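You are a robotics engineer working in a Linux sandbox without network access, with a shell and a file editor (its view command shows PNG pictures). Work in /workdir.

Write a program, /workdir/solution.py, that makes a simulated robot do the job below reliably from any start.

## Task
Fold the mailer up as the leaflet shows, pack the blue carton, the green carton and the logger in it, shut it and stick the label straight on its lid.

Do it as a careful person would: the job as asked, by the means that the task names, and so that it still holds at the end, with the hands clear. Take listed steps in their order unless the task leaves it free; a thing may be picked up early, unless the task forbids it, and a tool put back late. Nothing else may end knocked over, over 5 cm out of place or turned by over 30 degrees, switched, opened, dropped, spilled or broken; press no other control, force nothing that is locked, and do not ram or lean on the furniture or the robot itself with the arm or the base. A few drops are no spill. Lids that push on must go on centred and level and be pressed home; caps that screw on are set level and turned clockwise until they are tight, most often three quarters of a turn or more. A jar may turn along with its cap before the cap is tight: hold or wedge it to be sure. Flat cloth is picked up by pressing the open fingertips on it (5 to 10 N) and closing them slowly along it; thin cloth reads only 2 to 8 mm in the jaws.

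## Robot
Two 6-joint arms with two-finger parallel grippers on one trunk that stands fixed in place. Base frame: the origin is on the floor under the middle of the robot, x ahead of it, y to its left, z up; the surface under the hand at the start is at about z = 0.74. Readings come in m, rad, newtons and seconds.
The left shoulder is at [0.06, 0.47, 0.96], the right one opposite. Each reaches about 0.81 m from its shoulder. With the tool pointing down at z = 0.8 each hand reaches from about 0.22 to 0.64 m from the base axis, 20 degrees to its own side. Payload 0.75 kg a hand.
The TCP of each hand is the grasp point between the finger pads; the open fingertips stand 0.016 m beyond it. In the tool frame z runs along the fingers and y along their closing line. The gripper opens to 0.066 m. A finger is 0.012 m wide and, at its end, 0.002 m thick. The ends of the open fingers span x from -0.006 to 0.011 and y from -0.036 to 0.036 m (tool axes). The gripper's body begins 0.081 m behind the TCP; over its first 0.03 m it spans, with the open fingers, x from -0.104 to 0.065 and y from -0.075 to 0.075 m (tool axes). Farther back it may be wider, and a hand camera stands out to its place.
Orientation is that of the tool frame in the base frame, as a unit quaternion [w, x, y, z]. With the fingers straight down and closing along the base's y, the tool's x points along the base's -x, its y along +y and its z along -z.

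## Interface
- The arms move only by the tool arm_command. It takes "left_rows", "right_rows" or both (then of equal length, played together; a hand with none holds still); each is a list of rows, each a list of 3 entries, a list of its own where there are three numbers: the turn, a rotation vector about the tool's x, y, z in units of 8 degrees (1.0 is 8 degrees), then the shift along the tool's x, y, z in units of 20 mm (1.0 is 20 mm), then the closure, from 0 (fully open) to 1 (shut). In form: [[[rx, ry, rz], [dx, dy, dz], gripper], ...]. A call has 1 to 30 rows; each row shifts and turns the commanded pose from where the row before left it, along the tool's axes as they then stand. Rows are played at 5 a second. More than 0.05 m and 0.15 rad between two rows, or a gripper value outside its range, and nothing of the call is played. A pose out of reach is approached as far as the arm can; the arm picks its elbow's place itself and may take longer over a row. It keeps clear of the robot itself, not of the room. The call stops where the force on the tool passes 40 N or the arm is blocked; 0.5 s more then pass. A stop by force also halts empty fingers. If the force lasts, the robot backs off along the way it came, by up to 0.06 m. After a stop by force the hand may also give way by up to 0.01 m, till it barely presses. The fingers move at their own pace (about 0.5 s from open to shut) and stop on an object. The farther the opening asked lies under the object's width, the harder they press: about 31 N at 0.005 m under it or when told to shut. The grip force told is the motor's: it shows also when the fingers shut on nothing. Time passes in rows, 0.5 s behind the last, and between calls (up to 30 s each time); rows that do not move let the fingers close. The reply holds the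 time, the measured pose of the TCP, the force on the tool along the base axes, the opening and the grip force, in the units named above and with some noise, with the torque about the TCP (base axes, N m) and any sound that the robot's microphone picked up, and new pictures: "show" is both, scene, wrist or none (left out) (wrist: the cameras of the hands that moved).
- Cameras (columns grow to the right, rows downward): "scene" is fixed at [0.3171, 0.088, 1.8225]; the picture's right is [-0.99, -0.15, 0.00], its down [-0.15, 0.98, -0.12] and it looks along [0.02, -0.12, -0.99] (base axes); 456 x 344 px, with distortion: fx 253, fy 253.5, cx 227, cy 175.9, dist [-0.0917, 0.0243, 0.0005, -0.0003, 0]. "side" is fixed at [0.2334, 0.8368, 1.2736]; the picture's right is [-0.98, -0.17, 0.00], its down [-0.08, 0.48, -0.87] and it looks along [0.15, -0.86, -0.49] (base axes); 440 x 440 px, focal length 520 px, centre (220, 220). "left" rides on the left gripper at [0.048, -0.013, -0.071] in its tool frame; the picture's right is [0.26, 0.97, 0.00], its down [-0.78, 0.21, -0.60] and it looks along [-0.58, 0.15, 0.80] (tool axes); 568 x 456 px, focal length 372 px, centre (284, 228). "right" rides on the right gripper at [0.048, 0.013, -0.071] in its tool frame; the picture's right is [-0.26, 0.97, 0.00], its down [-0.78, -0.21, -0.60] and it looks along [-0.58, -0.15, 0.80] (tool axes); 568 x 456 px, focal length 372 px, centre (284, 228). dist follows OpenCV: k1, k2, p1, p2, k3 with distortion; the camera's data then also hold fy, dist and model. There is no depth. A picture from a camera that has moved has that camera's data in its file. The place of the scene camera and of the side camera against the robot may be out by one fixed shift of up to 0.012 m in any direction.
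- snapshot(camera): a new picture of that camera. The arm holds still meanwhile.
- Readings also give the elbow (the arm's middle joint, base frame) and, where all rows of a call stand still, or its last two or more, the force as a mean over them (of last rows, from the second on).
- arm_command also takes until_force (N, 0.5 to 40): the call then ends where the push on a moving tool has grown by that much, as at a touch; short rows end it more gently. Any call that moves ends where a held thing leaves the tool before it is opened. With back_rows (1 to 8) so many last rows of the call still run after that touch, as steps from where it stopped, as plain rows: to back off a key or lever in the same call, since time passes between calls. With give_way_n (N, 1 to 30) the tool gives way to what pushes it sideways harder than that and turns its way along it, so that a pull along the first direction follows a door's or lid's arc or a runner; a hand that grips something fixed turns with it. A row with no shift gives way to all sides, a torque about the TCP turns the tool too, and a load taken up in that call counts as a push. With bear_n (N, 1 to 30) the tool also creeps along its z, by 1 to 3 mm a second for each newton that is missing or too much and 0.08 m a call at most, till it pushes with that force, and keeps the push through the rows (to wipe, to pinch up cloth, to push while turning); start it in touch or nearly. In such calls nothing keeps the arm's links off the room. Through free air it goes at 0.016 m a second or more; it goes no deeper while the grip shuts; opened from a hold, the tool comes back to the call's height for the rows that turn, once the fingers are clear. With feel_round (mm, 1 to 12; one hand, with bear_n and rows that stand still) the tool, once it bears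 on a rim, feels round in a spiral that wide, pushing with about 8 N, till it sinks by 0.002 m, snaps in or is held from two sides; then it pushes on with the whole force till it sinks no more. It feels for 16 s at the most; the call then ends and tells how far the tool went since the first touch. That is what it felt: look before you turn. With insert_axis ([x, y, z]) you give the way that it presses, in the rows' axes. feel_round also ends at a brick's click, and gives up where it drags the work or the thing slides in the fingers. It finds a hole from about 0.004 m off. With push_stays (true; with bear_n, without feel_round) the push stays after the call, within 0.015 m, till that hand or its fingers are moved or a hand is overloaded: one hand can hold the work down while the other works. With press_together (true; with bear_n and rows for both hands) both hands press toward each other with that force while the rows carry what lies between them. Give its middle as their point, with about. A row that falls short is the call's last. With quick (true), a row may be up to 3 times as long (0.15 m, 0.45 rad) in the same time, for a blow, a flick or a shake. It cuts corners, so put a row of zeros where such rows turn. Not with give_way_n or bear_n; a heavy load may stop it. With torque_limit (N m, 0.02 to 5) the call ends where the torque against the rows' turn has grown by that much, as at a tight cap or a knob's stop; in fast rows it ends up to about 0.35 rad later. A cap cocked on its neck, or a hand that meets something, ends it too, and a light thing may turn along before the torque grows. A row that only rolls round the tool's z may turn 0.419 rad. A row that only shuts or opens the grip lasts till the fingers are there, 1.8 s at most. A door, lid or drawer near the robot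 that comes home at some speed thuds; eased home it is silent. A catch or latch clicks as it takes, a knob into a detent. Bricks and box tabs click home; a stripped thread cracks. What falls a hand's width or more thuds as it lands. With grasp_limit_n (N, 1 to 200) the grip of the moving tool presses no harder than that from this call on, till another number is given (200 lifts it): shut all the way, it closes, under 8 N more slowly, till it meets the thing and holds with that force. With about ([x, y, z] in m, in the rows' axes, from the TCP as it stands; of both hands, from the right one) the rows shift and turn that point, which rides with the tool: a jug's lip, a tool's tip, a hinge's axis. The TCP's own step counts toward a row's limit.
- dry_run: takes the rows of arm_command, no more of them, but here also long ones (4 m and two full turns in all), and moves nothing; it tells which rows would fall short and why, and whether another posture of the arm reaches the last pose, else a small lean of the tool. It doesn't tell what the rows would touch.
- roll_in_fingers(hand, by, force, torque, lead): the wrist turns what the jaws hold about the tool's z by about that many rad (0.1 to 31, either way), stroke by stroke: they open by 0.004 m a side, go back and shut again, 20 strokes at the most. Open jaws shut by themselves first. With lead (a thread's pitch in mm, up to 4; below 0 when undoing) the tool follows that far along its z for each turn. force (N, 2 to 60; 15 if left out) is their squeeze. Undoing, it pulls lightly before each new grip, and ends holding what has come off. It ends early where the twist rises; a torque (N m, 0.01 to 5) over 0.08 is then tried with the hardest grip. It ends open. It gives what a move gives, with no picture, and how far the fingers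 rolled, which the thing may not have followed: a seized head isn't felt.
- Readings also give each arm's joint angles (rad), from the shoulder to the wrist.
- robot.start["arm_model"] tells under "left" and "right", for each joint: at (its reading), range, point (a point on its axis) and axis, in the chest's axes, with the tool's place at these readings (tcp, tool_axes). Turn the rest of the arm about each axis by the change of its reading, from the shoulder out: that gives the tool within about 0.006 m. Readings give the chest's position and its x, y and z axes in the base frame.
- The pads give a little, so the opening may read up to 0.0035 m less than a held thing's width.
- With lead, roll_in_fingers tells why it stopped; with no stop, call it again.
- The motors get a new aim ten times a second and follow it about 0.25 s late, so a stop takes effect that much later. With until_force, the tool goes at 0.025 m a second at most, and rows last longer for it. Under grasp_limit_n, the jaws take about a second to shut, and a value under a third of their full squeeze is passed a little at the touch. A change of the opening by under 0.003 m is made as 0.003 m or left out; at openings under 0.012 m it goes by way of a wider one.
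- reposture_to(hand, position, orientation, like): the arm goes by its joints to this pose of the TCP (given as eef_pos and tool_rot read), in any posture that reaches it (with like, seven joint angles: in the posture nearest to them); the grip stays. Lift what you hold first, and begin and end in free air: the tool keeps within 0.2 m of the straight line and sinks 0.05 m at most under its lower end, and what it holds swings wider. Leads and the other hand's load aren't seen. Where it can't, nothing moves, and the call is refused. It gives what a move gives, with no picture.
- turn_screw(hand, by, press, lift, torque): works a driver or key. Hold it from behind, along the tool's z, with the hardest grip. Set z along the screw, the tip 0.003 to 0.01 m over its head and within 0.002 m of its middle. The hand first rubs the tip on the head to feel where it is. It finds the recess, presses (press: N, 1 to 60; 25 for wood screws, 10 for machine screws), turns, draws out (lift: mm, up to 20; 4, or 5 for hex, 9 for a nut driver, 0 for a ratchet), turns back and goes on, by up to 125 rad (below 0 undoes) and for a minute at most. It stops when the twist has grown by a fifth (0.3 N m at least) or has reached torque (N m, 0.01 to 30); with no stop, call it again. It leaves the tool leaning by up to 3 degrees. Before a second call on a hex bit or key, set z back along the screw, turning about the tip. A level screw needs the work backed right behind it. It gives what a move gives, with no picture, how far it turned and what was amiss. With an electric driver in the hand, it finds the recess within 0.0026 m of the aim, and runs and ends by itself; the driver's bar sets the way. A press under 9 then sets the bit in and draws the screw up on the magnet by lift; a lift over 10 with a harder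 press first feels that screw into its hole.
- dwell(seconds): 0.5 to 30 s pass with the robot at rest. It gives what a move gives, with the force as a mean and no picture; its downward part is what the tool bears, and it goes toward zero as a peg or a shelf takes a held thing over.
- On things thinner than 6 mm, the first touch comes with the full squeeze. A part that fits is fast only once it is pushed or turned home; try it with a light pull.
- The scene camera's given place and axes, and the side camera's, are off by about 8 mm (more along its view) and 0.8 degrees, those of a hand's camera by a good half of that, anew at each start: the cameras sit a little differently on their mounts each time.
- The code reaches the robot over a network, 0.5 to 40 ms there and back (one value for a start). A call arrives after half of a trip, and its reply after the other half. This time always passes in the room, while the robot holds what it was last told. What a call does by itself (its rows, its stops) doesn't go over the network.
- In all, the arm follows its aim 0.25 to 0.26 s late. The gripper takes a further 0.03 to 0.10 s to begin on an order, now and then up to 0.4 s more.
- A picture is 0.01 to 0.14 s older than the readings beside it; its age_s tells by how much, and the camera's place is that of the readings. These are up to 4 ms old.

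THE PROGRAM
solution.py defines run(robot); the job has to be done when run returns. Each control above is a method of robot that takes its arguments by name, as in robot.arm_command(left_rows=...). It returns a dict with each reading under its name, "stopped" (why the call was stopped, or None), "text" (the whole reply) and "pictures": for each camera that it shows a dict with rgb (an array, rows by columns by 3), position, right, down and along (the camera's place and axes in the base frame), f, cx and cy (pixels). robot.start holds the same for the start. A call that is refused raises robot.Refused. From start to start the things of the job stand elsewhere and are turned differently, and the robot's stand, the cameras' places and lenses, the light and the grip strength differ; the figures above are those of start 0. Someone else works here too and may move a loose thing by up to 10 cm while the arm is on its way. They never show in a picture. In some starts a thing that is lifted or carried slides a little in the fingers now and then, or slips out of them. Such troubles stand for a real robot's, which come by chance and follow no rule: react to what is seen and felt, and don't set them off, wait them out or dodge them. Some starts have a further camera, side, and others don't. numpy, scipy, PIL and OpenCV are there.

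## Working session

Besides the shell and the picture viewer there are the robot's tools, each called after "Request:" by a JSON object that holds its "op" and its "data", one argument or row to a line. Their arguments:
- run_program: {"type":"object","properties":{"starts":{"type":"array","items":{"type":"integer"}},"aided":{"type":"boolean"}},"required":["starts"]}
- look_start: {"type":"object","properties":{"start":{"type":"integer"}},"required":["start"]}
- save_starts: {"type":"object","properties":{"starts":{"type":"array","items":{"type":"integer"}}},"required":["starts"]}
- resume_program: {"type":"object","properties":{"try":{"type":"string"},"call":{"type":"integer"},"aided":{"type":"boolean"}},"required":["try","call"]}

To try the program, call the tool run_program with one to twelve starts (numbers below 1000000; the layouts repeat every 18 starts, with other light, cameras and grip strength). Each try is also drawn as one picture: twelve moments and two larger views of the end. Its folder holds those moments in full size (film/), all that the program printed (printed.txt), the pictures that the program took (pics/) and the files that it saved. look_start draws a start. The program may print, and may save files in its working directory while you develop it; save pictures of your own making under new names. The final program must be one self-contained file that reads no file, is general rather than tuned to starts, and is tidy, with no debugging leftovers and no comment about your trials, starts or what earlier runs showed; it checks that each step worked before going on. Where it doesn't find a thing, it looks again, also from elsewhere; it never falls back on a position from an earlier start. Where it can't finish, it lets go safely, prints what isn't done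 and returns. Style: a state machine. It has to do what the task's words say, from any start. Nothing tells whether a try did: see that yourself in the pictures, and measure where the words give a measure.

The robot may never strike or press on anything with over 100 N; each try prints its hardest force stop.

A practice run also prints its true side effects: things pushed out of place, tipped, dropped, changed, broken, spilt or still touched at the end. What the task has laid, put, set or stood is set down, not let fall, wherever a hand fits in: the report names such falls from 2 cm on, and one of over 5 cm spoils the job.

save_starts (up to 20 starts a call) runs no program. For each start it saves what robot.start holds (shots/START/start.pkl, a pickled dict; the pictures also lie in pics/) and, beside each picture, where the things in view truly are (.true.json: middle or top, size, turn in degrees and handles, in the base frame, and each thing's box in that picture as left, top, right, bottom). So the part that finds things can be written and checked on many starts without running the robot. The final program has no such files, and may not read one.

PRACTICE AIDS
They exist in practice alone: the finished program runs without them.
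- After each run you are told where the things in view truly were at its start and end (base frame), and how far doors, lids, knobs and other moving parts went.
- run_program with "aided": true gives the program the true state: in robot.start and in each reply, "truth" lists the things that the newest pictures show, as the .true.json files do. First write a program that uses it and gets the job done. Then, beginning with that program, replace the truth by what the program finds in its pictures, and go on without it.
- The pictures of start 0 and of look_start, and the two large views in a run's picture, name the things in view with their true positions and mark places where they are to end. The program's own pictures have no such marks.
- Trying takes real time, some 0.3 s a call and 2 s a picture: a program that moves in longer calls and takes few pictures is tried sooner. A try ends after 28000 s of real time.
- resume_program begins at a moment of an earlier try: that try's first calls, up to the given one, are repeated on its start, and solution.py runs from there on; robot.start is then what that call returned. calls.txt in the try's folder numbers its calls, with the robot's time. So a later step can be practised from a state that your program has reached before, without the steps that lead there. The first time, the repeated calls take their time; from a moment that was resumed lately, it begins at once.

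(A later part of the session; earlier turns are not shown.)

```bash
cd /workdir; cat dev/p4_plan.py dev/p6_run.py | head -c 29500
```

```text
# ---------------------------------------------------------------- planning

def reach_to(hand, at, tilt, opening=0.0, finger=0, push=(0, 0, 0)):
    """A hand's pose in a thing's frame, from millimetres, degrees and newtons.

    at is the place of one fingertip (finger 1 or -1) or of the middle between them (0). tilt is the lean to
    the hand's own side, the lean toward the robot, the spin about the fingers and, if any, a further swing
    toward the robot. v counts toward the hand's own side, so the same numbers serve both hands.
    """
    mirror = np.diag([1.0, SIDE[hand], 1.0])
    outward, back, spin, swing = (*tilt, 0)[:4]
    R = mirror @ rot(Y, -swing) @ rot(X, -outward) @ rot(Y, -back) @ DOWN @ rot(Z, spin) @ mirror
    tip = mm(2.3, SIDE[hand] * finger * (opening / 2 + 1), TIP * 1000)
    return Pose(mirror @ mm(*at) - R @ tip, R, opening / 1000, mirror @ push)


def placed(pose, place):
    """A pose in the frame of a thing at that place, given in the base frame."""
    R = rot(Z, place[2])
    return Pose(origin(place) + R @ pose.p, R @ pose.R, pose.opening, R @ pose.push)


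def shifted(pose, *shift):
    return Pose(pose.p + mm(*shift), pose.R, pose.opening)


def turned(pose, point, turn):
    return Pose(point + turn @ (pose.p - point), turn @ pose.R, pose.opening, turn @ pose.push)


def yaw_turns(places):
    return Rotation.from_rotvec(np.radians(places[:, 2:]) * Z).as_matrix()


def spread(points, places):
    """Points in a thing's frame, given in the base frame for each of many places."""
    return points @ yaw_turns(places).transpose(0, 2, 1) + (places * [1, 1, 0] + TABLE * Z)[:, None]


def hand_points(opening):
    """Points on the fingers, the gripper's body and its two cameras, in the tool frame."""
    def grid(xs, ys, zs):
        return np.stack(np.meshgrid(xs, ys, zs), -1).reshape(-1, 3)

    half = opening * 500
    fingers = [grid(xs, (-half - thick, half + thick), z)
               for xs, thick, z in (((-3, 8), 2, 16), ((-14, 13), 16, -14), ((-26, 20), 32, -50))]
    return np.vstack(fingers + [grid((-35, 20), np.linspace(-75, 75, 7), (-81, -108, -135)),
                                grid((-108, -70), (-25, 25), (-84, -135)), grid(65, (-28, 28), (-71, -111)),
                                grid((-35, 35), (-35, 35), (-180, -230))]) / 1000


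class Room:
    """What stands round the mailer: how far a point is from it, and where on the table a step fits in."""

    def __init__(self, arms, taken, label):
        cells = table_cells()
        local = np.abs((cells - label.p) @ label.R - mm(*FEEDER_AT))[..., :2]
        feeder = (local < mm(*FEEDER[:2]) / 2).all(-1) | (np.abs((cells - label.p) @ label.R)[..., :2] < mm(*LABEL[:2]) / 2 + 0.006).all(-1)
        self.arms = arms
        self.layers = [(TABLE + height, CELL * cv2.distanceTransform((~mask).astype(np.uint8), cv2.DIST_L2, 5))
                       for height, mask in ((0.042, taken), (0.08, feeder), (0.13, taken & (cells[..., 0] > 0.62)))]

    def gap(self, points, cells=True):
        shape = np.array(self.layers[0][1].shape)
        i, j = np.moveaxis(np.clip(np.round((points[..., :2] - FIRST_CELL) / CELL).astype(int), 0, shape - 1), -1, 0)
        stand = np.maximum(points[..., 0] - 0.19, points[..., 2] - 0.84)
        return np.min([stand] + [np.maximum(distance[i, j], points[..., 2] - top) for top, distance in self.layers if cells], 0)

    def crowding(self, points, places):
        """For each place, how near points in the mailer's frame come to other things: 0 is at ease, 1 is at a limit."""
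        return (0.018 - self.gap(spread(points, places)).min(1, initial=1)) / 0.014

    def cost(self, poses, places):
        """For each place of the mailer, how badly the hands' poses fit there."""
        places = np.atleast_2d(places)
        points = np.vstack([hand_points(pose.opening) @ pose.R.T + pose.p for _, pose in poses])
        points = points[points[:, 2] < 0.15]
        points = points[np.unique(np.round(points / 0.008), axis=0, return_index=True)[1]]
        costs = [np.full(len(places), -0.4), self.crowding(points, places) + 0.1]
        for hand, arm in self.arms.items():
            own = [pose for name, pose in poses if name == hand]
            if own:
                p, R = np.array([pose.p for pose in own]), np.array([pose.R for pose in own])
                costs.append(arm.strain(spread(p, places), yaw_turns(places)[:, None] @ R).max(1))
        return np.max(costs, 0)

    def choose(self, rehearsals, place, angles, later=()):
        """Which of the rehearsed acts to do, and where: in this place if one fits, else in the nearest that fits well.

        A place where the later poses fit too is preferred.
        """
        def costs(places):
            own = np.maximum([self.cost(poses, places) for poses in rehearsals], self.crowding(card, places))
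            return own + 0.4 * np.clip(self.cost(later, places) + 0.2, 0, 1.6) if later else own

        card = folded(angles)[::3]
        here = costs(place[None])[:, 0] + 10 * (place[0] < 0.31)
        if here.min() < 0.6:
            return here.argmin(), place
        places = np.stack(np.meshgrid(np.arange(0.32, 0.47, 0.01), np.arange(-0.1, 0.17, 0.01), np.arange(-40, 41, 10)), -1).reshape(-1, 3)
        passing = np.max([self.crowding(card, place + (places - place) * t) for t in (0.2, 0.4, 0.6, 0.8)], 0)
        there = np.hstack([costs(part) for part in np.array_split(places, 16)])
        there += 3 * np.maximum(0, passing - max(0.7, self.crowding(card, place[None])[0]))
        if here.min() < there.min() + 0.25:
            return here.argmin(), place
        way = np.linalg.norm((places - place) / [0.1, 0.1, 60], axis=1)
        k, i = np.unravel_index(np.argmin(4 * there + 0.4 * way + np.abs(places[:, 2]) / 60), there.shape)
        return k, places[i]


# ---------------------------------------------------------------- packing and labelling

BERTHS = {'blue carton': 1, 'green carton': -1, 'logger': 0}     # left, right and between them
LABEL_AT = (1.3, -20, 57)
STIFF, BITE, PINCH = 30, 12.5, 74      # the label's end that stays straight, how much of it the pads take, and their pitch
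STATIONS = ((0.38, 0.35), (0.3, 0.46), (0.5, 0.42), (0.48, 0.18), (0.3, 0.18))     # where a hand's camera searches its side


def relative(thing, to):
    return Thing((thing.p - to.p) @ to.R, to.R.T @ thing.R)


def absolute(thing, to):
    return Thing(to.p + to.R @ thing.p, to.R @ thing.R)


def carrying(held, p, R, opening=0.0):
    """The hand's pose that brings a held thing to a position, in millimetres, and an orientation."""
    R = R @ held.R.T
    return Pose(mm(*p) - R @ held.p, R, opening / 1000)


def item_grip(size):
    """Where an item sits in the hand that takes it by its long sides, leaning back."""
    depth = 9 if size[2] < 19 else 11 if size[2] < 25 else 13
    return relative(Thing(np.zeros(3), np.eye(3)), reach_to('left', (0, 0, size[2] / 2 - depth), (0, 15, 180)))


def pinch_label(label, opening, ahead=0, up=0):
    """The hand astride the label's free end; as it closes, the far fingertip skims the label and the near pad lifts the end."""
    pads = rot(Y, PINCH)
    R = frame(pads @ X, -pads @ Z)
    past = np.hypot(opening, BITE) - STIFF
    c, s = cos_sin(PINCH - np.degrees(np.arctan2(opening, BITE)) if past < 0 else 0)
    far = mm(min(5, STIFF - LABEL[0] / 2 + past * c) + ahead, 0, 1.5 - past * s + up)
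    return Pose(label.p + label.R @ (far - R @ mm(2.3, -opening / 2, TIP * 1000)), label.R @ R, opening / 1000)


class Packing(Folding):
    """The acts that fill and label the mailer."""

    def __init__(self, robot):
        super().__init__(robot)
        self.things, self.sizes, self.label_at = {}, dict(ITEMS, label=LABEL), None

    def aim_camera(self, hand, target, distance, tilt):
        arm = self.arms[hand]
        R = reach_to(hand, (0, 0, 0), tilt).R
        p = target - R @ (arm.mount[0] @ unit([0, -0.2, 1]) * distance + arm.mount[1])
        return Pose(arm.raised(p, R, 0.86), R, OPEN)

    def watch(self, hand, at, distance):
        """A pose in the mailer's frame from which the hand's camera looks at a point from the side."""
        R = reach_to(hand, at, (28, -16, 92)).R
        mount = self.arms[hand].mount
        return Pose(mm(*at) - R @ (mount[0] @ unit([0, -0.25, 1]) * distance + mount[1]), R, OPEN)

    def spot(self, name, picture):
        """Note where the label or an item lies, if the picture shows it."""
        found = find_label(picture) if name == 'label' else find_item(picture, name)
        if found:
            self.things[name], self.sizes[name] = found
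        return bool(found)

    def search(self, name, hand):
        """Look for a thing where it was last seen, then all over this hand's side of the table, then over the other."""
        stations = [(hand, self.things[name].p)] if name in self.things else []
        stations += [(side, np.array([x, SIDE[side] * y, TABLE + 0.04])) for side in (hand, OTHER[hand]) for x, y in STATIONS]
        for side, target in stations:
            self.fly({side: self.aim_camera(side, target, 0.33, (-5, 0, 65)), OTHER[side]: aside(OTHER[side])})
            if self.spot(name, self.look(side)):
                return
        raise Trouble(f'the {name} is nowhere to be seen')

    def nudge(self, name, by):
        """Press on an item and slide it away from the robot's stand."""
        hand, item = 'left', self.things[name]
        tools = [rot(Y, 8) @ frame(-Z, way) for way in (Y, -Y)]
        R = min(tools, key=lambda R: self.arms[hand].strain(item.p, R))

        def top(ahead, lift, push=NO_PUSH):
            return Pose(item.p + ahead * X + mm(0, 0, self.sizes[name][2] / 2 + lift) - R @ mm(2.3, 0, TIP * 1000), R, 0.02, push)

        self.fly({hand: top(0, 70)})
        self.drive({hand: [top(0, 10)]}, step=0.012)
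        self.drive({hand: [top(0, 0), top(0, 0, -7 * Z), top(by, 0, 3 * X - 7 * Z), top(by, 0), top(by, 70)]}, step=0.004, touching=True)
        self.things[name] = item._replace(p=item.p + by * X)

    def fetch(self, name):
        """Hover over an item till it is seen to lie where it was expected, then grip it and lift it."""
        hand = 'left'

        def grips(lift, opening):
            item = self.things[name]
            return [carrying(item_grip(self.sizes[name]), 1000 * item.p + lift * Z, item.R @ rot(Z, half), opening) for half in (0, 180)]

        def cramped(pose):
            return 0.008 - self.room.gap(hand_points(pose.opening) @ pose.R.T + pose.p, False).min()

        def grip(lift, opening):
            return min(grips(lift, opening), key=lambda pose: np.linalg.norm(pose.R - chosen.R))

        for _ in range(6):
            chosen = min(grips(0, 60), key=lambda pose: max(0, self.arms[hand].strain(pose.p, pose.R)) + 20 * max(0, cramped(pose)))
            self.fly({hand: grip(85, 66), OTHER[hand]: aside(OTHER[hand])})
            if not self.spot(name, self.look(hand)):
                self.search(name, hand)
            elif np.linalg.norm(grip(0, 60).p - chosen.p) < 0.012 and np.linalg.norm(grip(0, 60).R - chosen.R) < 0.3:
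                if cramped(grip(0, 60)) <= 0:
                    break
                self.nudge(name, cramped(grip(0, 60)) + 0.012)
        else:
            raise Setback(f'the {name} cannot be gripped where it lies')
        width = self.sizes[name][1]
        self.drive({hand: [grip(30, width + 18)]})
        self.drive({hand: [grip(0, width + 18)]}, step=0.006)
        self.drive({hand: [grip(0, 0)]}, touching=True, rest=3)
        self.gauge(hand, width - 5, width + 2, f'the {name} is not between the fingers')
        self.loads[hand] = grip(0, width)
        self.drive({hand: [grip(30, 0)]}, step=0.01)

    def sight_held(self, hand, name, held, camera, shifts, turns):
        """Where a carried thing sits in the hand."""
        tool, near = Thing(*self.arms[hand].pose()), camera == hand
        size = np.subtract(self.sizes[name], 1.3 * near)     # from so near, rounded edges make it look smaller
        thing, share = fit_box([self.look(camera)], name, size, absolute(held, tool), shifts, turns, (70, 40) * near + (24, 14, 8, 5, 3))
        if share < 0.3:
            self.put_back()
            raise Setback(f'the {name} is not seen to sit in the fingers')
        return relative(thing, tool)

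    def pack(self, name):
        """Carry an item over and lower it to the floor; by a side wall the hand leans in, to keep its finger off the wall."""
        hand, side = 'left', BERTHS[name]
        if self.rehearsed is None and hand not in self.loads:
            self.fetch(name)
        _, width, height = self.sizes[name]
        held, R = item_grip(self.sizes[name]), rot(X, 12 * side)

        def at(lift, opening=0, u=1):
            return carrying(held, np.array([u, 33 * side or -2.5, CARD * 1000 + lift]) + R @ [0, side * width / 2, height / 2], R, opening)

        self.hover({hand: at(95, u=-20), 'right': self.watch('right', (0, -20, 40), 0.38)})
        self.go(hand, [at(72)], step=0.012)
        self.gauge(hand, width - 5, width + 2, f'the {name} has slipped out of the fingers')
        if self.rehearsed is None:
            held = self.sight_held(hand, name, held, hand, (10, 1, 4), (0.5, 6, 1))
        self.go(hand, [at(66), at(36)], step=0.008)
        for lift in (22, 10, 0):
            self.work(hand, [at(lift)], step=0.003, rest=1)
            if self.rehearsed is None and self.arms[hand].pose()[0][2] > self.arms[hand].aimed()[0][2] + 0.006:
                lift += 5
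                break
        self.work(hand, [at(lift), at(lift, width + 6)], rest=3)
        if self.rehearsed is None:
            del self.loads[hand]
        self.go(hand, [at(lift + 25, width + 6)], step=0.008)
        self.go(hand, [at(60, width + 6, -4), at(105, width + 6, -22)])

    def peel_label(self):
        """Pinch the label's free end and draw it off the feeder."""
        hand, ahead = 'right', 1.5 + 1.5 * self.attempt

        def pinch(opening, ahead, up=0):
            return pinch_label(self.things['label'], opening, ahead, up)

        for _ in range(4):
            before = self.things['label']
            self.fly({hand: pinch(66, 0, 85), OTHER[hand]: aside(OTHER[hand])})
            if not self.spot('label', self.look(hand)):
                self.search('label', hand)
            elif np.linalg.norm(self.things['label'].p - before.p) < 0.012:
                break
        else:
            raise Setback('the label is not seen from close by')
        self.drive({hand: [pinch(66, 0, 45)]}, step=0.012)
        self.spot('label', self.look(hand))
        self.drive({hand: [pinch(66, ahead, 12), pinch(66, ahead, 6), pinch(66, ahead)]}, step=0.008)
        self.drive({hand: [pinch(opening, ahead) for opening in range(60, -1, -4)]}, touching=True, rest=4)
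        self.loads[hand] = pinch(0, 0)
        self.drive({hand: [pinch(0, 0, up) for up in (10, 25, 50, 105)]}, step=0.006, touching=True)

    def stick_label(self):
        """Set the label's far edge on the lid, lay the rest down, and draw the finger out from under it."""
        hand, other, pitch = 'right', 'left', 48
        (u, v, z), half, limp = LABEL_AT, LABEL[0] / 2, LABEL[0] - STIFF
        tool = frame(rot(Y, pitch) @ X, -Z)
        hanging = tool.T @ rot(Y, pitch + 5)
        held = Thing(mm(2.3, 0, TIP * 1000 + STIFF - BITE - 6) + hanging @ mm(half - STIFF, 0, 0), hanging)

        def edge(lift, ahead=0, opening=0):
            slope = rot(Y, np.degrees(np.arcsin(-(tool @ held.R)[2, 0])))
            at = np.array([u + half + ahead, v, z + lift]) - half * slope @ X - opening / 2 * tool[:, 1]
            return carrying(held, at, slope, opening)

        def laid(height, back=0, opening=0):
            c, s = cos_sin(pitch + 6)
            return edge(height - limp * s, limp * c - np.sqrt((limp - 0.6) ** 2 - height ** 2) - back, opening)

        def press(lift):
            return reach_to(other, (u + 28, v, z + 1 + lift), (42, -18, 60), 0)

        if self.rehearsed is None and hand not in self.loads:
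            self.peel_label()
        self.hover({hand: edge(30), other: self.watch(other, (u + 20, v, z + 15), 0.27)})
        for lift in (12, 5):
            if self.rehearsed is None:
                held = self.sight_held(hand, 'label', held, other, (6, 3, 1.5), (1.5, 2, 3))
            self.go(hand, [edge(lift)], step=0.006)
        self.work(hand, [edge(0)] + [laid(height) for height in (42, 34, 25, 16, 8, 1)], step=0.002)
        if self.rehearsed is None:
            del self.loads[hand]
        self.go(other, [press(60)])
        self.hold(other, press(0), 8)
        self.work(hand, [laid(1, 0, 14)], rest=2)
        self.work(hand, [laid(0, 28, 14)], step=0.003)
        self.go(hand, [shifted(laid(0, 33, 14), 0, 0, 50)])
        self.release()

    def smooth_label(self, hand):
        """Press the label down all over."""
        u, v, _ = self.label_at

        def dab(across, opening, lift, force=0):
            at = (u, SIDE[hand] * (v + across), LABEL_AT[2] + 1.5 + lift)
            return reach_to(hand, at, (22, 0, 90), opening, 0, (0, 0, -force))

        self.hover({hand: dab(0, 12, 60)})
        for across, opening in ((0, 12), (0, 64), (-19, 64), (-19, 12), (19, 12), (19, 64)):
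            self.go(hand, [dab(across, opening, 8)], rest=1)
            self.work(hand, [dab(across, opening, *row) for row in ((0, 0), (0, 7), (0, 7), (0, 0), (8, 0))], step=0.004)
        self.go(hand, [dab(19, 64, 60)])
        self.smoothed = self.rehearsed is None

    def put_back(self):
        """Set whatever a hand carries down where it was taken."""
        for hand, pose in list(self.loads.items()):
            self.fly({hand: shifted(pose, 0, 0, 60)})
            self.drive({hand: [shifted(pose, 0, 0, 2)._replace(opening=0.0)]}, step=0.006, touching=True)
            opened = shifted(pose, 0, 0, 2)._replace(opening=pose.opening + 0.016)
            del self.loads[hand]
            self.drive({hand: [opened] * 3 + [shifted(opened, 0, 0, 70)]}, step=0.012, touching=True)


# ---------------------------------------------------------------- the job

State = namedtuple('State', 'name acts done outcomes tries later', defaults=[[{}], 4, None])
SURVEY = ((60, 90, 0.30, (0, 0, 0)), (30, 110, 0.24, (10, -20, -35)), (70, 60, 0.30, (18, -8, 80)),
          (40, 60, 0.25, (45, -25, 0)), (20, 100, 0.24, (5, -20, 115)))


class Job(Packing):
    """The states of the job, and the looking that tells whether each is reached."""

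    def __init__(self, robot):
        super().__init__(robot)
        self.pictures, self.smoothed = [], False

    def find_blank(self):
        """Look for the flat blank from above, with the hands drawn back, or else spread wide."""
        for goal in (aside, lambda hand: shifted(aside(hand), 100, 300 * SIDE[hand], 0)):
            self.fly({hand: goal(hand) for hand in HANDS})
            picture = self.look('scene')
            place, score = find_flat_blank(picture)
            if score > 0.5:
                return place, picture
        raise Setback('the flat mailer is not to be seen')

    def calibrate_on_blank(self):
        """Calibrate the arms and the cameras on pictures of the blank, and return these."""
        place, picture = self.find_blank()
        pictures = [picture] + [self.look(name) for name in self.fixed if name != 'scene']
        for hand in HANDS:
            for u, v, distance, tilt in SURVEY:
                target = placed(reach_to(hand, (u, v, -16), (0, 0, 0)), place).p
                self.fly({hand: self.aim_camera(hand, target, distance + 0.02 * self.attempt, tilt)})
                pictures.append(self.look(hand))
            self.fly({hand: aside(hand)})
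        if apart(place, self.find_blank()[0]) > 0.012:
            raise Setback('the mailer has moved')
        self.place = calibrate(self, pictures, place)
        self.pictures = pictures + [dict(prepare(self.robot.start['pictures'][name]), name=name) for name in self.fixed]
        for picture in self.pictures:
            picture['pose'] = self.fixed.get(picture['name']) or self.arms[picture['name']].camera(picture['q'])

    def survey(self):
        """Find the mailer, the items and the label, and map what stands on the table."""
        if self.place is None:
            self.calibrate_on_blank()
        for name in (*ITEMS, 'label'):
            self.search(name, 'right' if name == 'label' else 'left')
        self.room = Room(self.arms, find_taken(self.pictures, self.things['green carton']), self.things['label'])

    def inspect(self, outcomes=({},)):
        """Measure the mailer's place and creases; where the pictures do not bear the result out, look again from elsewhere."""
        for distance, tilt in ((0.36, (11, 5, 65)), (0.44, (0, 0, 40)), (0.42, (5, -8, 100))):
            targets = {hand: reach_to(hand, (20, 70 if self.angles[hand + ' outer'] < 60 else 25, 20), (0, 0, 0)) for hand in HANDS}
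            self.fly({hand: self.aim_camera(hand, placed(targets[hand], self.place).p, distance, tilt) for hand in HANDS})
            self.pictures = [self.look(name) for name in (*HANDS, 'scene')]
            place, angles, wrong = find_mailer(self.pictures, self.place, self.angles, outcomes)
            moved, self.place = apart(place, self.place), place
            if wrong < 0.2 and moved < 0.05:
                self.angles = angles
                return
        raise Trouble('the mailer does not look as it should')

    def confirm(self, hands):
        """Whether the mailer seems to lie where it was last seen."""
        pictures = [self.look(name) for name in (*hands, 'scene')[:2]]
        place, _, poses = fit_mailer(pictures, self.place, self.angles, [], (20, 12, 6, 3))
        return apart(place, self.place) < 0.006 and mismatch(pictures, poses, self.angles) < 0.3

    def edge_height(self, name):
        R, t = panel_poses(self.angles)[name]
        return 1000 * (BLANK[name][3] @ R.T + t)[:, 2].max() - CARD * 500

    def packed(self, name):
        return not self.loads and shows_inside(self.pictures[:2], self.place, name)

    def labelled(self):
        """Whether the label lies on the lid, straight and within its edges."""
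        mailer = Thing(origin(self.place), rot(Z, self.place[2]))
        label, share = fit_box(self.pictures[:2], 'label', LABEL, absolute(Thing(mm(*LABEL_AT), np.eye(3)), mailer), (10, 10, 1), (0, 0, 6))
        label = relative(label, mailer)
        self.label_at = 1000 * label.p
        return share > 0.45 and abs(label.R[1, 0]) < 0.14 and abs(label.p[0]) < 0.015

    def states(self):
        def bend(title, acts, name, least, expected):
            """The more often a crease has been worked, the less is asked of it."""
            outcomes = [{name: angle} for angle in (expected, *range(0, 118 if expected > 78 else 93, 6))]
            return State(title, acts, lambda: self.angles[name] >= least - 2 * self.attempt, outcomes)

        def pry(title, acts, name):
            return bend(title, acts, name, 0, 15)._replace(done=lambda: self.edge_height(name) >= (11 if name == 'front' else 7), tries=5)

        def either(act, *arguments):
            return [partial(act, *arguments, hand) for hand in HANDS]

        def roll(hand, first):
            upright = {'front': 88, 'back': 86, hand + ' outer': 90, hand + ' top': 84, hand + ' inner': 96,
                       **{f'{side} {wall} ear': 104 if first and side != hand else 90 for side in HANDS for wall in ('front', 'back')}}
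            sprung = [{hand + ' outer': a, hand + ' top': b, hand + ' inner': b} for a in range(30, 91, 10) for b in range(0, 76, 7)]
            return [State(f'roll the {hand} inner wall in', [partial(self.roll_side, hand)], partial(self.rolled, hand), [upright] + sprung),
                    State(f'lock the {hand} side wall', [partial(self.lock_side, hand)], lambda: self.clicks >= 2 or self.attempt > 2)]

        bent = [{'tuck': 52, 'lid': -10}] + [{'lid': a, 'tuck': b} for a in range(-24, 25, 8) for b in range(10, 91, 10)]
        shut = [{'lid': 90, 'tuck': 88, 'left wing': 89, 'right wing': 89}]
        shut += [{'lid': a, 'tuck': b} for a in range(-20, 76, 7) for b in (55, 70, 85)]
        return [
            State('survey the table', [self.survey], lambda: self.room is not None),
            *(pry(f'pry the {hand} side flap', [partial(self.pry, (0, 210.6), (0, 1), 36, 10, hand)], hand + ' inner') for hand in HANDS),
            pry('pry the front wall', either(self.pry, (-108.8, 75), (-1, 0), 38, 10), 'front'),
            bend('raise the front wall', either(self.raise_front), 'front', 68, 76),
            pry('pry the tuck flap', either(self.pry, (263, 40), (1, 0), 32, 11), 'tuck'),
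            bend('raise the back wall', either(self.raise_back), 'back', 68, 77),
            *(bend(f'fold the {hand} {wall} ear in', [partial(self.fold_ear, wall, hand)], f'{hand} {wall} ear', 70, 79)
              for hand in HANDS for wall in ('back', 'front')),
            *(bend(f'raise the {hand} side wall', [partial(self.raise_side, hand)], hand + ' outer', 28, 43) for hand in HANDS[::-1]),
            *roll('left', True), *roll('right', False),
            *(State(f'pack the {name}', [partial(self.pack, name)], partial(self.packed, name), tries=5) for name in ITEMS),
            *(bend(f'fold the {hand} wing in', [partial(self.fold_wing, hand)], hand + ' wing', 76, 85) for hand in HANDS),
            bend('bend the tuck flap', either(self.fold_tuck), 'tuck', 42, 52)._replace(outcomes=bent),
            State('shut the lid', either(self.shut_lid), lambda: self.angles['lid'] > 85, shut, later=self.stick_label),
            State('stick the label on', [self.stick_label], self.labelled, tries=5),
            State('smooth the label', either(self.smooth_label), lambda: self.labelled() and self.smoothed, tries=2)]

    def achieve(self, state):
        """Act and look, till the state's goal is seen to hold."""
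        self.attempt = 0
        while not state.done():
            if self.attempt == state.tries:
                raise Trouble(f'it did not work in {state.tries} attempts')
            outcomes = [{}, *state.outcomes]
            try:
                (self.bring(state.acts, state.later) if self.room else state.acts[0])()
                outcomes = state.outcomes
            except Setback as setback:
                print(f'{state.name}: {setback}')
                self.back_off()
            if self.room:
                self.inspect(outcomes)
            self.attempt += 1

    def work_through(self):
        """Go through the states in order; return the names of those that are not done."""
        states = self.states()
        for k, state in enumerate(states):
            try:
                self.achieve(state)
            except (Trouble, Setback) as trouble:
                print(f'could not {state.name}: {trouble}')
                return [state.name for state in states[k:]]
        return []

    def finish(self):
        """Let go of everything and draw the hands back."""
        for step in (self.back_off, self.put_back, lambda: self.fly({hand: aside(hand) for hand in HANDS})):
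            try:
                step()
            except Setback as trouble:
                print(f'while drawing back: {trouble}')
```

```bash
cd /workdir; head -c 29800 dev/p5_job.py
```

```text
# ---------------------------------------------------------------- handling

class Hands(Body):
    """Moves in the mailer's frame, one hand holding it down; they can be rehearsed to choose its place."""

    def __init__(self, robot):
        super().__init__(robot)
        self.place = self.room = self.holder = self.rehearsed = None
        self.attempt = 0
        self.loads = {}     # for a hand that carries something, the pose in which it took it
        self.angles = {name: 0.0 for name in BLANK if name != 'floor'}

    def rolled(self, hand):
        return rolled(self.angles, hand)

    def rehearse(self, act):
        self.rehearsed = []
        act()
        poses, self.rehearsed, self.holder = self.rehearsed, None, None
        return poses

    def drive(self, ways, **options):
        if not self.move(ways, **options):
            raise Setback('a move was stopped')

    def go(self, hand, way, counter=0.7, **options):
        """Take a hand through poses in the mailer's frame, while the holding hand pushes back."""
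        if self.rehearsed is not None:
            self.rehearsed += [(hand, pose) for pose in way]
            return
        ways = {hand: way}
        if self.holder and self.holder[0] != hand:
            other, held = self.holder
            if any(pose.push[:2].any() for pose in way) or self.arms[other].push[:2].any():
                ways[other] = [held._replace(push=held.push - counter * pose.push * [1, 1, 0]) for pose in way]
        self.drive({name: [placed(pose, self.place) for pose in poses] for name, poses in ways.items()}, **options)

    def work(self, hand, way, step=0.006, **options):
        self.go(hand, way, touching=True, step=step, **options)

    def fly(self, goals):
        """Over everything on the table to poses in the base frame."""
        height = max(0.92, TABLE + folded(self.angles)[:, 2].max() + 0.05)
        for _ in range(2):
            if self.travel({hand: goal._replace(opening=0.0) if hand in self.loads else goal for hand, goal in goals.items()}, height):
                return
            self.back_off()
        raise Setback('the way is blocked')

    def hover(self, goals):
        """To poses over the mailer, and a last look at it from there."""
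        def arrive():
            self.fly({hand: placed(goals[hand], self.place) if hand in goals else aside(hand) for hand in HANDS})

        if self.rehearsed is not None:
            self.rehearsed += goals.items()
            return
        arrive()
        if not self.confirm(goals):
            before = self.place
            self.inspect()
            if apart(before, self.place) > 0.012:
                raise Setback('the mailer has moved')
            arrive()

    def hold(self, hand, pose, force=16):
        self.go(hand, [shifted(pose, 0, 0, 11)])
        pressing = pose._replace(push=pose.push - force * Z)
        self.work(hand, [shifted(pose, 0, 0, 0), pressing], step=0.004)
        self.keep(hand, pressing)

    def keep(self, hand, pressing):
        self.holder = (hand, pressing)
        self.arms[hand].planted = self.rehearsed is None

    def release(self):
        (hand, held), self.holder = self.holder, None
        self.arms[hand].planted = False
        clear = shifted(held, 0, 0, 12)
        self.work(hand, [shifted(held, 0, 0, 0), clear, clear._replace(p=clear.p - 0.07 * clear.R[:, 2])], step=0.025)

    def wait(self, seconds=6):
        """A bent crease takes its set within a few seconds."""
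        if self.rehearsed is None:
            self.take(self.robot.dwell(seconds=seconds))

    def fingertip(self, hand, finger=0):
        """Where a fingertip is, in the terms of reach_to."""
        arm = self.arms[hand]
        p, R = arm.pose()
        tip = p + R @ mm(2.3, SIDE[hand] * finger * (arm.width * 500 + 1), TIP * 1000)
        return 1000 * (tip - origin(self.place)) @ rot(Z, self.place[2]) * [1, SIDE[hand], 1]

    def feel(self, hand, finger):
        return 0 if self.rehearsed is not None else self.fingertip(hand, finger)[2]

    def gauge(self, hand, low, high, trouble):
        """The opening in millimetres, which must lie within the bounds."""
        width = (low + high) / 2 if self.rehearsed is not None else self.arms[hand].width * 1000
        if not low <= width <= high:
            raise Setback(trouble)
        return width

    def back_off(self):
        """Ease off, open empty jaws a little and draw both hands back along their fingers."""
        self.holder = None
        self.loads = {hand: pose for hand, pose in self.loads.items() if self.arms[hand].width > pose.opening - 0.008}
        ways = {}
        for hand, arm in self.arms.items():
            arm.planted = False
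            p, R = arm.pose()
            eased = Pose(p, R, 0.0 if hand in self.loads else min(OPEN, arm.width + 0.012))
            clear = eased._replace(p=arm.raised(p - 0.04 * R[:, 2], R, p[2] + 0.07)) if p[2] < 0.95 else eased
            ways[hand] = [eased] * 3 + [clear]
        self.move(ways, touching=True, step=0.015, grasp_limit_n=200)

    def bring(self, acts, later=None):
        """Choose one of the acts, and move the mailer to where that is within reach and clear of the other things."""
        for _ in range(4):
            k, goal = self.room.choose([self.rehearse(act) for act in acts], self.place, self.angles,
                                       self.rehearse(later) if later else ())
            if goal is self.place or self.loads:
                break
            (self.drag if self.angles['front'] > 55 and self.angles['lid'] < 60 else self.slide)(goal)
            self.inspect()
        return acts[k]

    def easiest(self, choices, goal):
        """Of several sets of poses, the one that fits best both here and at the goal."""
        return min(choices, key=lambda poses: self.room.cost(list(poses.items()), [self.place, goal]).max())

    def slide(self, goal):
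        """Press on the flat blank, or on the shut mailer's side walls, with both hands and slide it."""
        shut = self.angles['lid'] >= 60
        spots = [(0, 91, 59)] if shut else [(u, v, 3.3) for u in (50, 80, 20, 110, 150) for v in (80, 100, 120) if u < 110 or v < 120]
        poses = self.easiest([{hand: reach_to(hand, spot, (22, 5, 0)) for hand in HANDS} for spot in spots], goal)
        self.hover({hand: shifted(pose, 0, 0, 80) for hand, pose in poses.items()})
        start, force = self.place, 9

        def at(hand, t, height=0, push=NO_PUSH):
            return placed(shifted(poses[hand], 0, 0, height), start + (goal - start) * t)._replace(push=push)

        self.drive({hand: [at(hand, 0, 11)] for hand in HANDS})
        self.drive({hand: [at(hand, 0), at(hand, 0, 0, -force * Z)] for hand in HANDS}, step=0.004, touching=True)
        ways = {hand: at(hand, 1).p - at(hand, 0).p for hand in HANDS}
        pulls = {hand: 0.3 * force * unit(way) for hand, way in ways.items()}
        for t in [*np.linspace(0, 1, 2 + int(max(map(np.linalg.norm, ways.values())) / 0.012))[1:], 1]:
            self.drive({hand: [at(hand, t, 0, pulls[hand] - force * Z)] for hand in HANDS}, step=0.005, touching=True)
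            for hand, arm in self.arms.items():
                pull = (pulls[hand] + 0.5 * arm.burden()) * [1, 1, 0]
                pulls[hand] = pull * min(1, 0.7 * force / np.linalg.norm(pull))
        self.place = goal
        self.drive({hand: [at(hand, 1, 0, -force * Z), at(hand, 1), at(hand, 1, 70)] for hand in HANDS}, touching=True)

    def drag(self, goal):
        """Pinch the front wall and lead the mailer by it."""
        c, s = cos_sin(self.angles['front'])
        low = 39 if all(map(self.rolled, HANDS)) else 33

        def grip(hand, out=0, opening=30, lift=0):
            at = (-54 - (low + out) * c, 45, 1.4 + (low + out) * s + lift)
            return reach_to(hand, at, (8, (90 - self.angles['front']) / 2, 90), opening)

        hand, = self.easiest([{hand: grip(hand)} for hand in HANDS], goal)
        self.hover({hand: grip(hand, 55)})
        self.go(hand, [grip(hand)], step=0.012)
        self.work(hand, [grip(hand, 0, 0)], rest=3)
        self.gauge(hand, 0.7, 6, 'the front wall is not between the fingers')
        self.drive({hand: [placed(grip(hand, 0, 0, 1.5), self.place + (goal - self.place) * t) for t in np.linspace(0, 1, 5)]},
                   step=0.01, rest=2)
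        self.place = goal
        self.work(hand, [grip(hand, 0, 0), grip(hand)], rest=2)
        self.go(hand, [grip(hand, 60)])


def aside(hand):
    """Drawn back over the robot's own stand, out of the scene camera's way."""
    return placed(reach_to(hand, (145, 235, 250), (0, 0, 80), 66), (0, 0, 0))


def lid_point(lid, along, tuck=0, beyond=0, off=0):
    """(u, z) of a point on the lid, or beyond its far crease on the tuck flap, and off its outer face."""
    c, s = cos_sin(lid)
    point = np.array([54 - along * s, 56.3 + along * c])
    c, s = cos_sin(lid + tuck)
    return point + beyond * np.array([-s, c]) + off * np.array([c, s])


class Folding(Hands):
    """The acts that fold the mailer."""

    def pry(self, edge, outward, top, force, hand):
        """Plant one finger on the card, close the other on its edge and tip the hand, so that the panel stays raised."""
        spin, finger = (0, -1) if outward[1] else (90, -outward[0])
        at = (*(np.array(edge) - 61 * np.array(outward)), 2.5)

        def pose(lean, width=66, order=66, press=18, lift=0):
            return reach_to(hand, np.add(at, lift * Z), (lean * outward[1], -lean * outward[0], spin), width, finger,
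                            (0, 0, -press))._replace(opening=order / 1000)

        self.hover({hand: pose(0, press=0, lift=75)})
        self.go(hand, [pose(5.5, press=0, lift=14)])
        self.work(hand, [pose(5.5, press=press, lift=3.7) for press in (0, 12)], step=0.004)
        table = self.feel(hand, -finger)
        self.work(hand, [pose(5.5, press=0, lift=6), pose(0, press=0, lift=4), pose(0, press=0), pose(0, press=12)], step=0.004)
        skim = np.degrees(np.clip(self.feel(hand, finger) - table, 2, 3.4) / 68) - 0.3     # the free fingertip just clears the table
        level = skim - 0.3
        self.work(hand, [pose(level)], rest=1)
        level += np.clip(skim - np.degrees((self.feel(hand, finger) - self.feel(hand, -finger)) / 68), -0.5, 0.5)
        self.work(hand, [pose(level), pose(level, 63, 60), pose(level, 60.5, 52)], rest=4, grasp_limit_n=force)
        width = self.gauge(hand, 55, 65, 'the finger missed the edge')
        way = [pose(level - t, width - 7 * (1 - cos_sin(t)[0]), 46) for t in (1, 2, 3, 4, 7, top / 2, top)]
        self.work(hand, way, turn=0.04, rest=15)
        eased = way[-1]._replace(push=way[-1].push / 2)
        opened = eased._replace(opening=OPEN)
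        self.work(hand, [eased, opened], rest=1)
        self.work(hand, [shifted(opened, 0, 0, 0), shifted(opened, 0, 0, 70)], step=0.025, grasp_limit_n=200)

    def raise_front(self, hand):
        """Sweep the pried front wall up and past upright with a finger's pad."""
        other, start = OTHER[hand], np.clip(self.angles['front'], 12, 70)
        holder = reach_to(other, (20, 58, 3), (0, 0, 0), 66)

        def pad(u, z, push=(0, 0, 0)):
            return reach_to(hand, (u, 70, z), (25, 7, 90), 66, -1, push)

        def on_edge(angle):
            c, s = cos_sin(angle)
            return pad(-51 - 54.8 * c, 7 + 54.8 * max(0, s - 0.34) * (0.9 if angle < 50 else 0.8), (5, 0, 2 * (angle > 25)))

        def on_face(angle):
            c, s = cos_sin(angle)
            return pad(-54 - 40 * c - 1.4 * s, 1.4 + 40 * s - 1.4 * c + 3 * (angle > 100), (3 * s, 0, 3 * c))

        self.hover({hand: pad(-118, 90), other: shifted(holder, 0, 0, 100)})
        self.hold(other, holder)
        self.go(hand, [pad(-118, 40), pad(-116, 7)])
        self.work(hand, [shifted(on_edge(start), 0, 0, 0)] + [on_edge(a) for a in (start, 32, 42, 55) if a >= start], step=0.004)
        self.work(hand, [on_face(a) for a in (70, 80, 90, 100, 110, 118, 125, 131, 137)])
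        self.wait()
        self.go(hand, [pad(-54, 45), pad(-78, 45), pad(-82, 100)])
        self.release()

    def raise_back(self, hand):
        """Carry the lid over by the side edge of its tuck flap; the back wall goes with it."""
        other, start = OTHER[hand], self.angles['back']

        def edge(angle, out=0, push=0):
            radius, v, lean, swing = (np.interp(angle, (0, 8, 25, 60, 90, 120, 142), row) for row in (
                (186, 186, 184, 182, 176, 170, 165), (74, 66, 54, 52, 52, 52, 52),
                (42, 50, 62, 62, 58, 45, 35), (0, 0, 0, -8, -15, -18, -20)))
            c, s = cos_sin(angle)
            return reach_to(hand, (54 + radius * c, v + out, 1.4 + radius * s), (lean, 0, 0, swing), 66, 1, (0, -push, 0))

        def sweep(*angles):
            self.work(hand, [edge(a, push=np.interp(a, (8, 30), (2, 0))) for a in angles], step=0.015)

        def under(v, z, push=(0, 0, 0)):
            return reach_to(hand, (240, v, z), (42, 0, 0), 66, 1, push)

        beside = reach_to(other, (-10, 185, 3), (10, 0, -90), 66)
        if start < 25:
            floor = reach_to(other, (-5, 30, 3), (15, 0, -90), 30)
            self.hover({hand: under(92, 90), other: shifted(floor, 0, 0, 110)})
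            self.hold(other, floor)
            self.go(hand, [under(92, 10)])
            self.work(hand, [under(90, 2), under(90, 1, (0, 0, -3))], step=0.002)
            z = np.clip(self.feel(hand, 1), -1.5, 4) + 1
            self.work(hand, [under(90, z), under(74, z), under(74, z, (0, -2, 0))], step=0.004)
            sweep(4, 8, 16, 25, 36, 48, 60, 70, 78)
            self.wait(4)
            sweep(66, 54, 42, 30)
            self.release()
            self.go(other, [shifted(floor, 0, 20 * SIDE[other], 110), shifted(beside, 0, 0, 110)])
        else:
            self.hover({hand: shifted(edge(start - 12, 110), 0, 0, 40), other: shifted(beside, 0, 0, 110)})
            self.go(hand, [edge(start - 12, 70), edge(start - 12)])
        self.hold(other, beside)
        sweep(*(a for a in (40, 50, 60, 70, 80, 90, 100, 110, 120, 130, 141) if a > start - 12))
        self.wait()
        sweep(130, 118, 106, 94, 82, 70, 64)
        self.go(hand, [shifted(edge(64, 138), 0, 0, 20)])
        self.release()

    def fold_ear(self, wall, hand):
        """Push an ear round past its place with a fingertip."""
        back = wall == 'back'
        sign, other = (1 if back else -1), OTHER[hand]
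        c, s = cos_sin(self.angles[wall])
        inward, hinge = np.array([-sign * s, 0, c]), np.array([sign * (54 + 24 * c), 92.4, 1.4 + 24 * s])

        def finger(angle, out=0, up=0):
            c, s = cos_sin(angle)
            at = hinge + np.interp(angle, (0, 90, 150), (41, 38, 34)) * (c * Y + s * inward) + \
                np.interp(angle, (0, 90), (2, 6)) * (s * Y - c * inward) + [0, out, up]
            if not back:
                return reach_to(hand, at, (10, np.interp(angle, (0, 60), (-6, 0)), 90), 0, 1)
            tilt = (np.interp(angle, (25, 60, 90), (30, 16, 12)), np.interp(angle, (0, 30, 60, 100), (0, 4, 12, 17)), 90)
            return reach_to(hand, at, tilt, np.interp(angle, (40, 90), (66, 30)), 1)

        first, peak = (-22, 136) if back else (-50, 132)
        holder = reach_to(other, (-7, 112, 3), (0, 19, 0), 66)
        self.hover({other: shifted(holder, 0, 0, 110), hand: finger(first, 45 if back else 10, 90)})
        self.hold(other, holder)
        self.go(hand, [finger(first, 45, 15), finger(first, 20)] if back else [finger(first, 10)])
        peak += 5 * self.attempt
        self.work(hand, [finger(a) for a in (*range(first, 30, 13), *range(30, peak - 3, 8), peak)], step=0.012)
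        self.wait()
        self.work(hand, [finger(a) for a in (120, 105, 90, 75, 58)], step=0.012)
        self.go(hand, [finger(58, 30, 45), finger(58, 35, 80)])
        self.release()

    def raise_side(self, hand):
        """Slip a finger under the pried side flap and lift it."""
        other = OTHER[hand]

        def under(v, z, push=0):
            return reach_to(hand, (-6, v, z), (32, 0, 0), 66, 1, (0, -push, 0))

        def lift(angle):
            c, s = cos_sin(angle)
            radius = np.interp(angle, (0, 20, 60, 90), (107, 106, 98, 95))
            inward, upward = np.interp(angle, (20, 50), (2, 0)), np.interp(angle, (0, 10), (0, 1.4))
            return reach_to(hand, (-6, 95.8 + radius * c + 1.4 * s, radius * s),
                            (np.interp(angle, (20, 70), (32, 22)), np.interp(angle, (20, 70), (0, 10)), 0),
                            np.interp(angle, (50, 90), (66, 35)), 1, (0, -inward * c - upward * s, upward * c - inward * s))

        holder = reach_to(other, (-10, 45, 3), (0, 3, -90), 40)
        self.hover({other: shifted(holder, 0, 0, 110), hand: under(218, 90)})
        self.hold(other, holder)
        self.go(hand, [under(218, 12)])
        self.work(hand, [under(218, 4), under(204, 4, 1)], step=0.003)
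        self.work(hand, [lift(a) for a in (4, 8, 14, 20, 30, 40, 50, 60, 70, 80, 90, 96)])
        self.wait(5)
        self.go(hand, [reach_to(hand, (-6, v, z), (22, 10, 0), 35, 1)
                       for v, z in ((130, 88), (170, 70), (190, 75), (235, 85), (235, 140))], step=0.012)
        self.release()

    def hold_ears(self, hand, goals):
        """Hover with one hand over a side's ears, then press on their upper edges till the end walls are nearly upright."""
        def on_ears(angles, force, v, lift=0):
            tips = []
            for sign, angle, along in zip((-1, 1), angles, (44, 35)):
                c, s = cos_sin(angle)
                height = 37 + (49.6 - along) * 0.596
                tips.append(np.array([sign * (54 + height * c - along * s), 1.4 + height * s + along * c]))
            (u, z), span = (tips[0] + tips[1]) / 2, tips[1] - tips[0]
            return reach_to(hand, (u, v, z + lift), (20, 0, -90, np.degrees(np.arctan2(span[1], span[0]))),
                            np.linalg.norm(span) - 2, 0, (0, -0.15 * force, -force))

        start, upright = np.array([self.angles['front'], self.angles['back']]), np.array([90, 91.5])
        self.hover({hand: on_ears(start, 0, 99, 70), **goals})
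        self.go(hand, [on_ears(start, 0, 99, 8)])
        self.work(hand, [on_ears(start + (upright - start) * share, force, v) for share, force, v in (
            (0, 3, 99), (0, 4, 86), (0.1, 10, 86), (0.4, 15, 86), (0.8, 18, 86), (1, 18, 86))], step=0.003, rest=1)
        eased = on_ears(upright - 3.5, 18, 86)
        self.work(hand, [eased], step=0.02, rest=1)
        self.keep(hand, eased)

    def hold_wall(self, hand, goals):
        """Hover with one hand over its finished side wall, then hold the mailer down there."""
        holder = reach_to(hand, (-20, 94, 60), (38, 0, 90), 40)
        self.hover({hand: shifted(holder, 0, 16 * SIDE[hand], 72), **goals})
        self.hold(hand, holder, 18)

    def roll_side(self, hand):
        """Stand a side wall up, roll its inner wall over the ears and pinch the two together."""
        other = OTHER[hand]

        def outside(v, z, push=0):
            return reach_to(hand, (-16, v, z), (30, 10, 0), 52, -1, (0, -push, 0))

        def over(angle):
            c, s = cos_sin(angle)
            radius = np.interp(angle, (0, 90, 120, 160), (38, 38, 40, 43))
            v = np.interp(angle, (20, 100), (95.8, 89.2)) - radius * s + 2.4 * c
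            z = np.interp(angle, (20, 100), (62, 56)) + radius * c + 2.4 * s
            lean = np.interp(angle, (70, 90, 120, 150, 160), (30, 25, 10, -4, -10))
            backing = np.interp(angle, (60, 85), (103, 98)) + max(0, -np.tan(np.radians(lean))) * (57 - z)
            opening = np.clip((backing - v) / cos_sin(lean)[0] - 2, 0, 66) if angle > 55 else 52
            push = (0, -3 * max(c, 0) - np.interp(angle, (60, 90, 130), (0, 1.5, 0)), -3 * s - np.interp(angle, (120, 150), (0, 2)))
            return reach_to(hand, (np.interp(angle, (90, 150), (-16, -9)), v, z),
                            (lean, np.interp(angle, (0, 60, 90, 120), (10, 13, 17, 24)), 0), opening, -1, push)

        def pinch(lean, width, force=0):
            c, s = cos_sin(lean)
            return reach_to(hand, (-9, 98.2 - 44 * s, 57 - 44 * c), (lean, 24, 0), width, 1, (0, 0, -force))._replace(opening=0.0)

        def behind(v, z, lean, push=0):
            return reach_to(hand, (-16, v, z), (lean, 17, 0), 66, 1, (0, -push, 0))

        hooked = self.angles[hand + ' top'] + self.angles[hand + ' inner']
        hold, self.clicks = self.hold_wall if self.rolled(other) else self.hold_ears, 0
        if hooked < 50:
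            hold(other, {hand: outside(190, 120)})
            self.go(hand, [outside(190, 100), outside(185, 62)])
            self.work(hand, [outside(150, 90), outside(125, 94, 2)], step=0.008)
        else:
            hold(other, {hand: behind(165, 100, 40)})
            self.go(hand, [behind(165, 50, 40), behind(150, 30, 40)])
            self.work(hand, [behind(128, 35, 40, 2), behind(112, 42, 33, 3), behind(99, 45, 25, 3)])
        first = 0 if hooked < 50 else 80
        self.work(hand, [over(a) for a in (0, 15, 30, 45, *range(60, 161, 10)) if a >= first], counter=0.6)
        self.work(hand, [pinch(-10, 12)], rest=4, turn=0.04)
        self.work(hand, [pinch(-10, 9, 12), pinch(-14, 9, 16)], rest=2, turn=0.04)
        opened = pinch(-14, 9)._replace(opening=0.03)
        self.work(hand, [pinch(-14, 9), opened], rest=2)
        self.go(hand, [opened._replace(p=opened.p - 0.07 * opened.R[:, 2])])
        self.release()

    def lock_side(self, hand):
        """Press on a rolled wall's top till its tabs click into the floor."""
        def top(z, force=0):
            return reach_to(hand, (-12, 91, z), (10, 10, 90), 0, 0, (0, 0, -force))

        self.hover({hand: top(110)})
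        self.go(hand, [top(67)])
        self.work(hand, [top(58), top(58, 22 + 2 * self.attempt)], step=0.003, rest=2)
        self.work(hand, [top(58), top(120)], step=0.025)

    def fold_wing(self, hand):
        """Pinch a wing of the upright lid and turn it about its crease."""
        name = hand + ' wing'
        R, t = panel_poses({**self.angles, name: 0})['lid']
        hinge, axis = R @ BLANK[name][1] + t, R @ BLANK[name][2]
        lid = self.angles['back'] + self.angles['lid'] - 90

        def grip(angle, opening=0, up=0):
            u, z = lid_point(lid, 68 + up)
            return turned(reach_to(hand, (u, 113.4, z), (12, 0, 90, lid), opening), hinge, rot(axis, angle))

        start = np.clip(self.angles[name], 0, 90)
        self.hold_wall(OTHER[hand], {hand: grip(start, 40, 60)})
        self.go(hand, [grip(start, 40)], step=0.015)
        self.work(hand, [grip(start)], rest=3)
        self.gauge(hand, 0.7, 6, 'the wing is not between the fingers')
        self.work(hand, [grip(a) for a in np.linspace(start, 152 + 4 * self.attempt, 11)], step=0.025)
        self.wait()
        self.work(hand, [grip(a) for a in (130, 115, 100, 84)] + [grip(84, 25)], step=0.025, rest=2)
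        self.go(hand, [grip(84, 25, 60)])
        self.release()

    def fold_tuck(self, hand):
        """Pinch the tuck flap and bend it over, while the lid leans back to make room for the hand."""
        def grip(lid, tuck, opening=0, beyond=22, push=0):
            u, z = lid_point(lid, 105.4, tuck, beyond)
            return reach_to(hand, (u, 25, z), (18, 0, 90, lid + tuck), opening, 0, (push, 0, 0))

        lid, tuck = self.angles['back'] + self.angles['lid'] - 90, self.angles['tuck']
        self.hold_wall(OTHER[hand], {hand: grip(lid, tuck, 44, 80)})
        self.go(hand, [grip(lid, tuck, 44)], step=0.015)
        self.work(hand, [grip(lid, tuck)], rest=3)
        self.gauge(hand, 0.7, 6, 'the tuck flap is not between the fingers')
        self.work(hand, [grip(lid + (-33 - lid) * t ** 1.2, tuck + (96 - tuck) * t, push=min(4, 8 * t))
                         for t in np.linspace(0, 1, 7)[1:]], step=0.012)
        self.wait()
        self.work(hand, [grip(-25, 80), grip(-12, 54), grip(-12, 54, 25)], step=0.015, rest=2)
        self.go(hand, [grip(-12, 54, 25, 75)])
        self.release()

    def shut_lid(self, hand):
        """Lead the lid down with a finger on the tuck flap, squeeze the flap in behind the front wall, and press the lid home."""
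        def astride(lid, tuck, on_tuck=0, on_lid=0, squeeze=True, off=0):
            near, far = lid_point(lid, 105.4, tuck, 33, 1.4 + off), lid_point(lid, 80, off=1.4)
            span = far - near
            push = -on_tuck * np.array(cos_sin(lid + tuck)) - on_lid * np.array(cos_sin(lid))
            swing, opening = (np.degrees(np.arctan2(span[1], span[0])), np.linalg.norm(span) - 2) if squeeze else (0, 55)
            return reach_to(hand, (near[0], 25, near[1]), (10, 0, 90, swing), opening, -1, (push[0], 0, push[1]))

        def on_lid(lid, swing, force, off=0):
            (u, z), (c, s) = lid_point(lid, 80, off=1.4 + off), cos_sin(lid)
            return reach_to(hand, (u, 25, z), (10, 0, 90, swing), 50, 1, (-force * c, 0, -force * s))

        lid, tuck = self.angles['back'] + self.angles['lid'] - 90, np.clip(self.angles['tuck'], 45, 80)
        self.hold_wall(OTHER[hand], {hand: astride(lid, tuck, squeeze=False, off=35)})
        self.go(hand, [astride(lid, tuck, squeeze=False, off=8)])
        self.work(hand, [astride(lid + (52 - lid) * t, tuck + (max(tuck, 66) - tuck) * t, 3, squeeze=False)
                         for t in np.linspace(0.2, 1, 5)], step=0.007)
        self.work(hand, [astride(*row) for row in ((52, 72, 4), (52, 80, 5), (52, 90, 5, 1), (53, 102, 6, 2), (55, 114, 6, 3),
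                                                   (59, 114, 6, 3), (63, 113, 6, 3), (68, 110, 6, 3))], step=0.005, rest=2)
        self.work(hand, [on_lid(*row) for row in ((68, 38, 3), (68, 10, 3), (75, 5, 4), (83, 0, 4), (90, 0, 5), (91, 0, 8))], step=0.005)
        self.wait()
        self.work(hand, [on_lid(90, 0, 0), on_lid(90, 0, 0, 80)], step=0.02)
        self.release()
```

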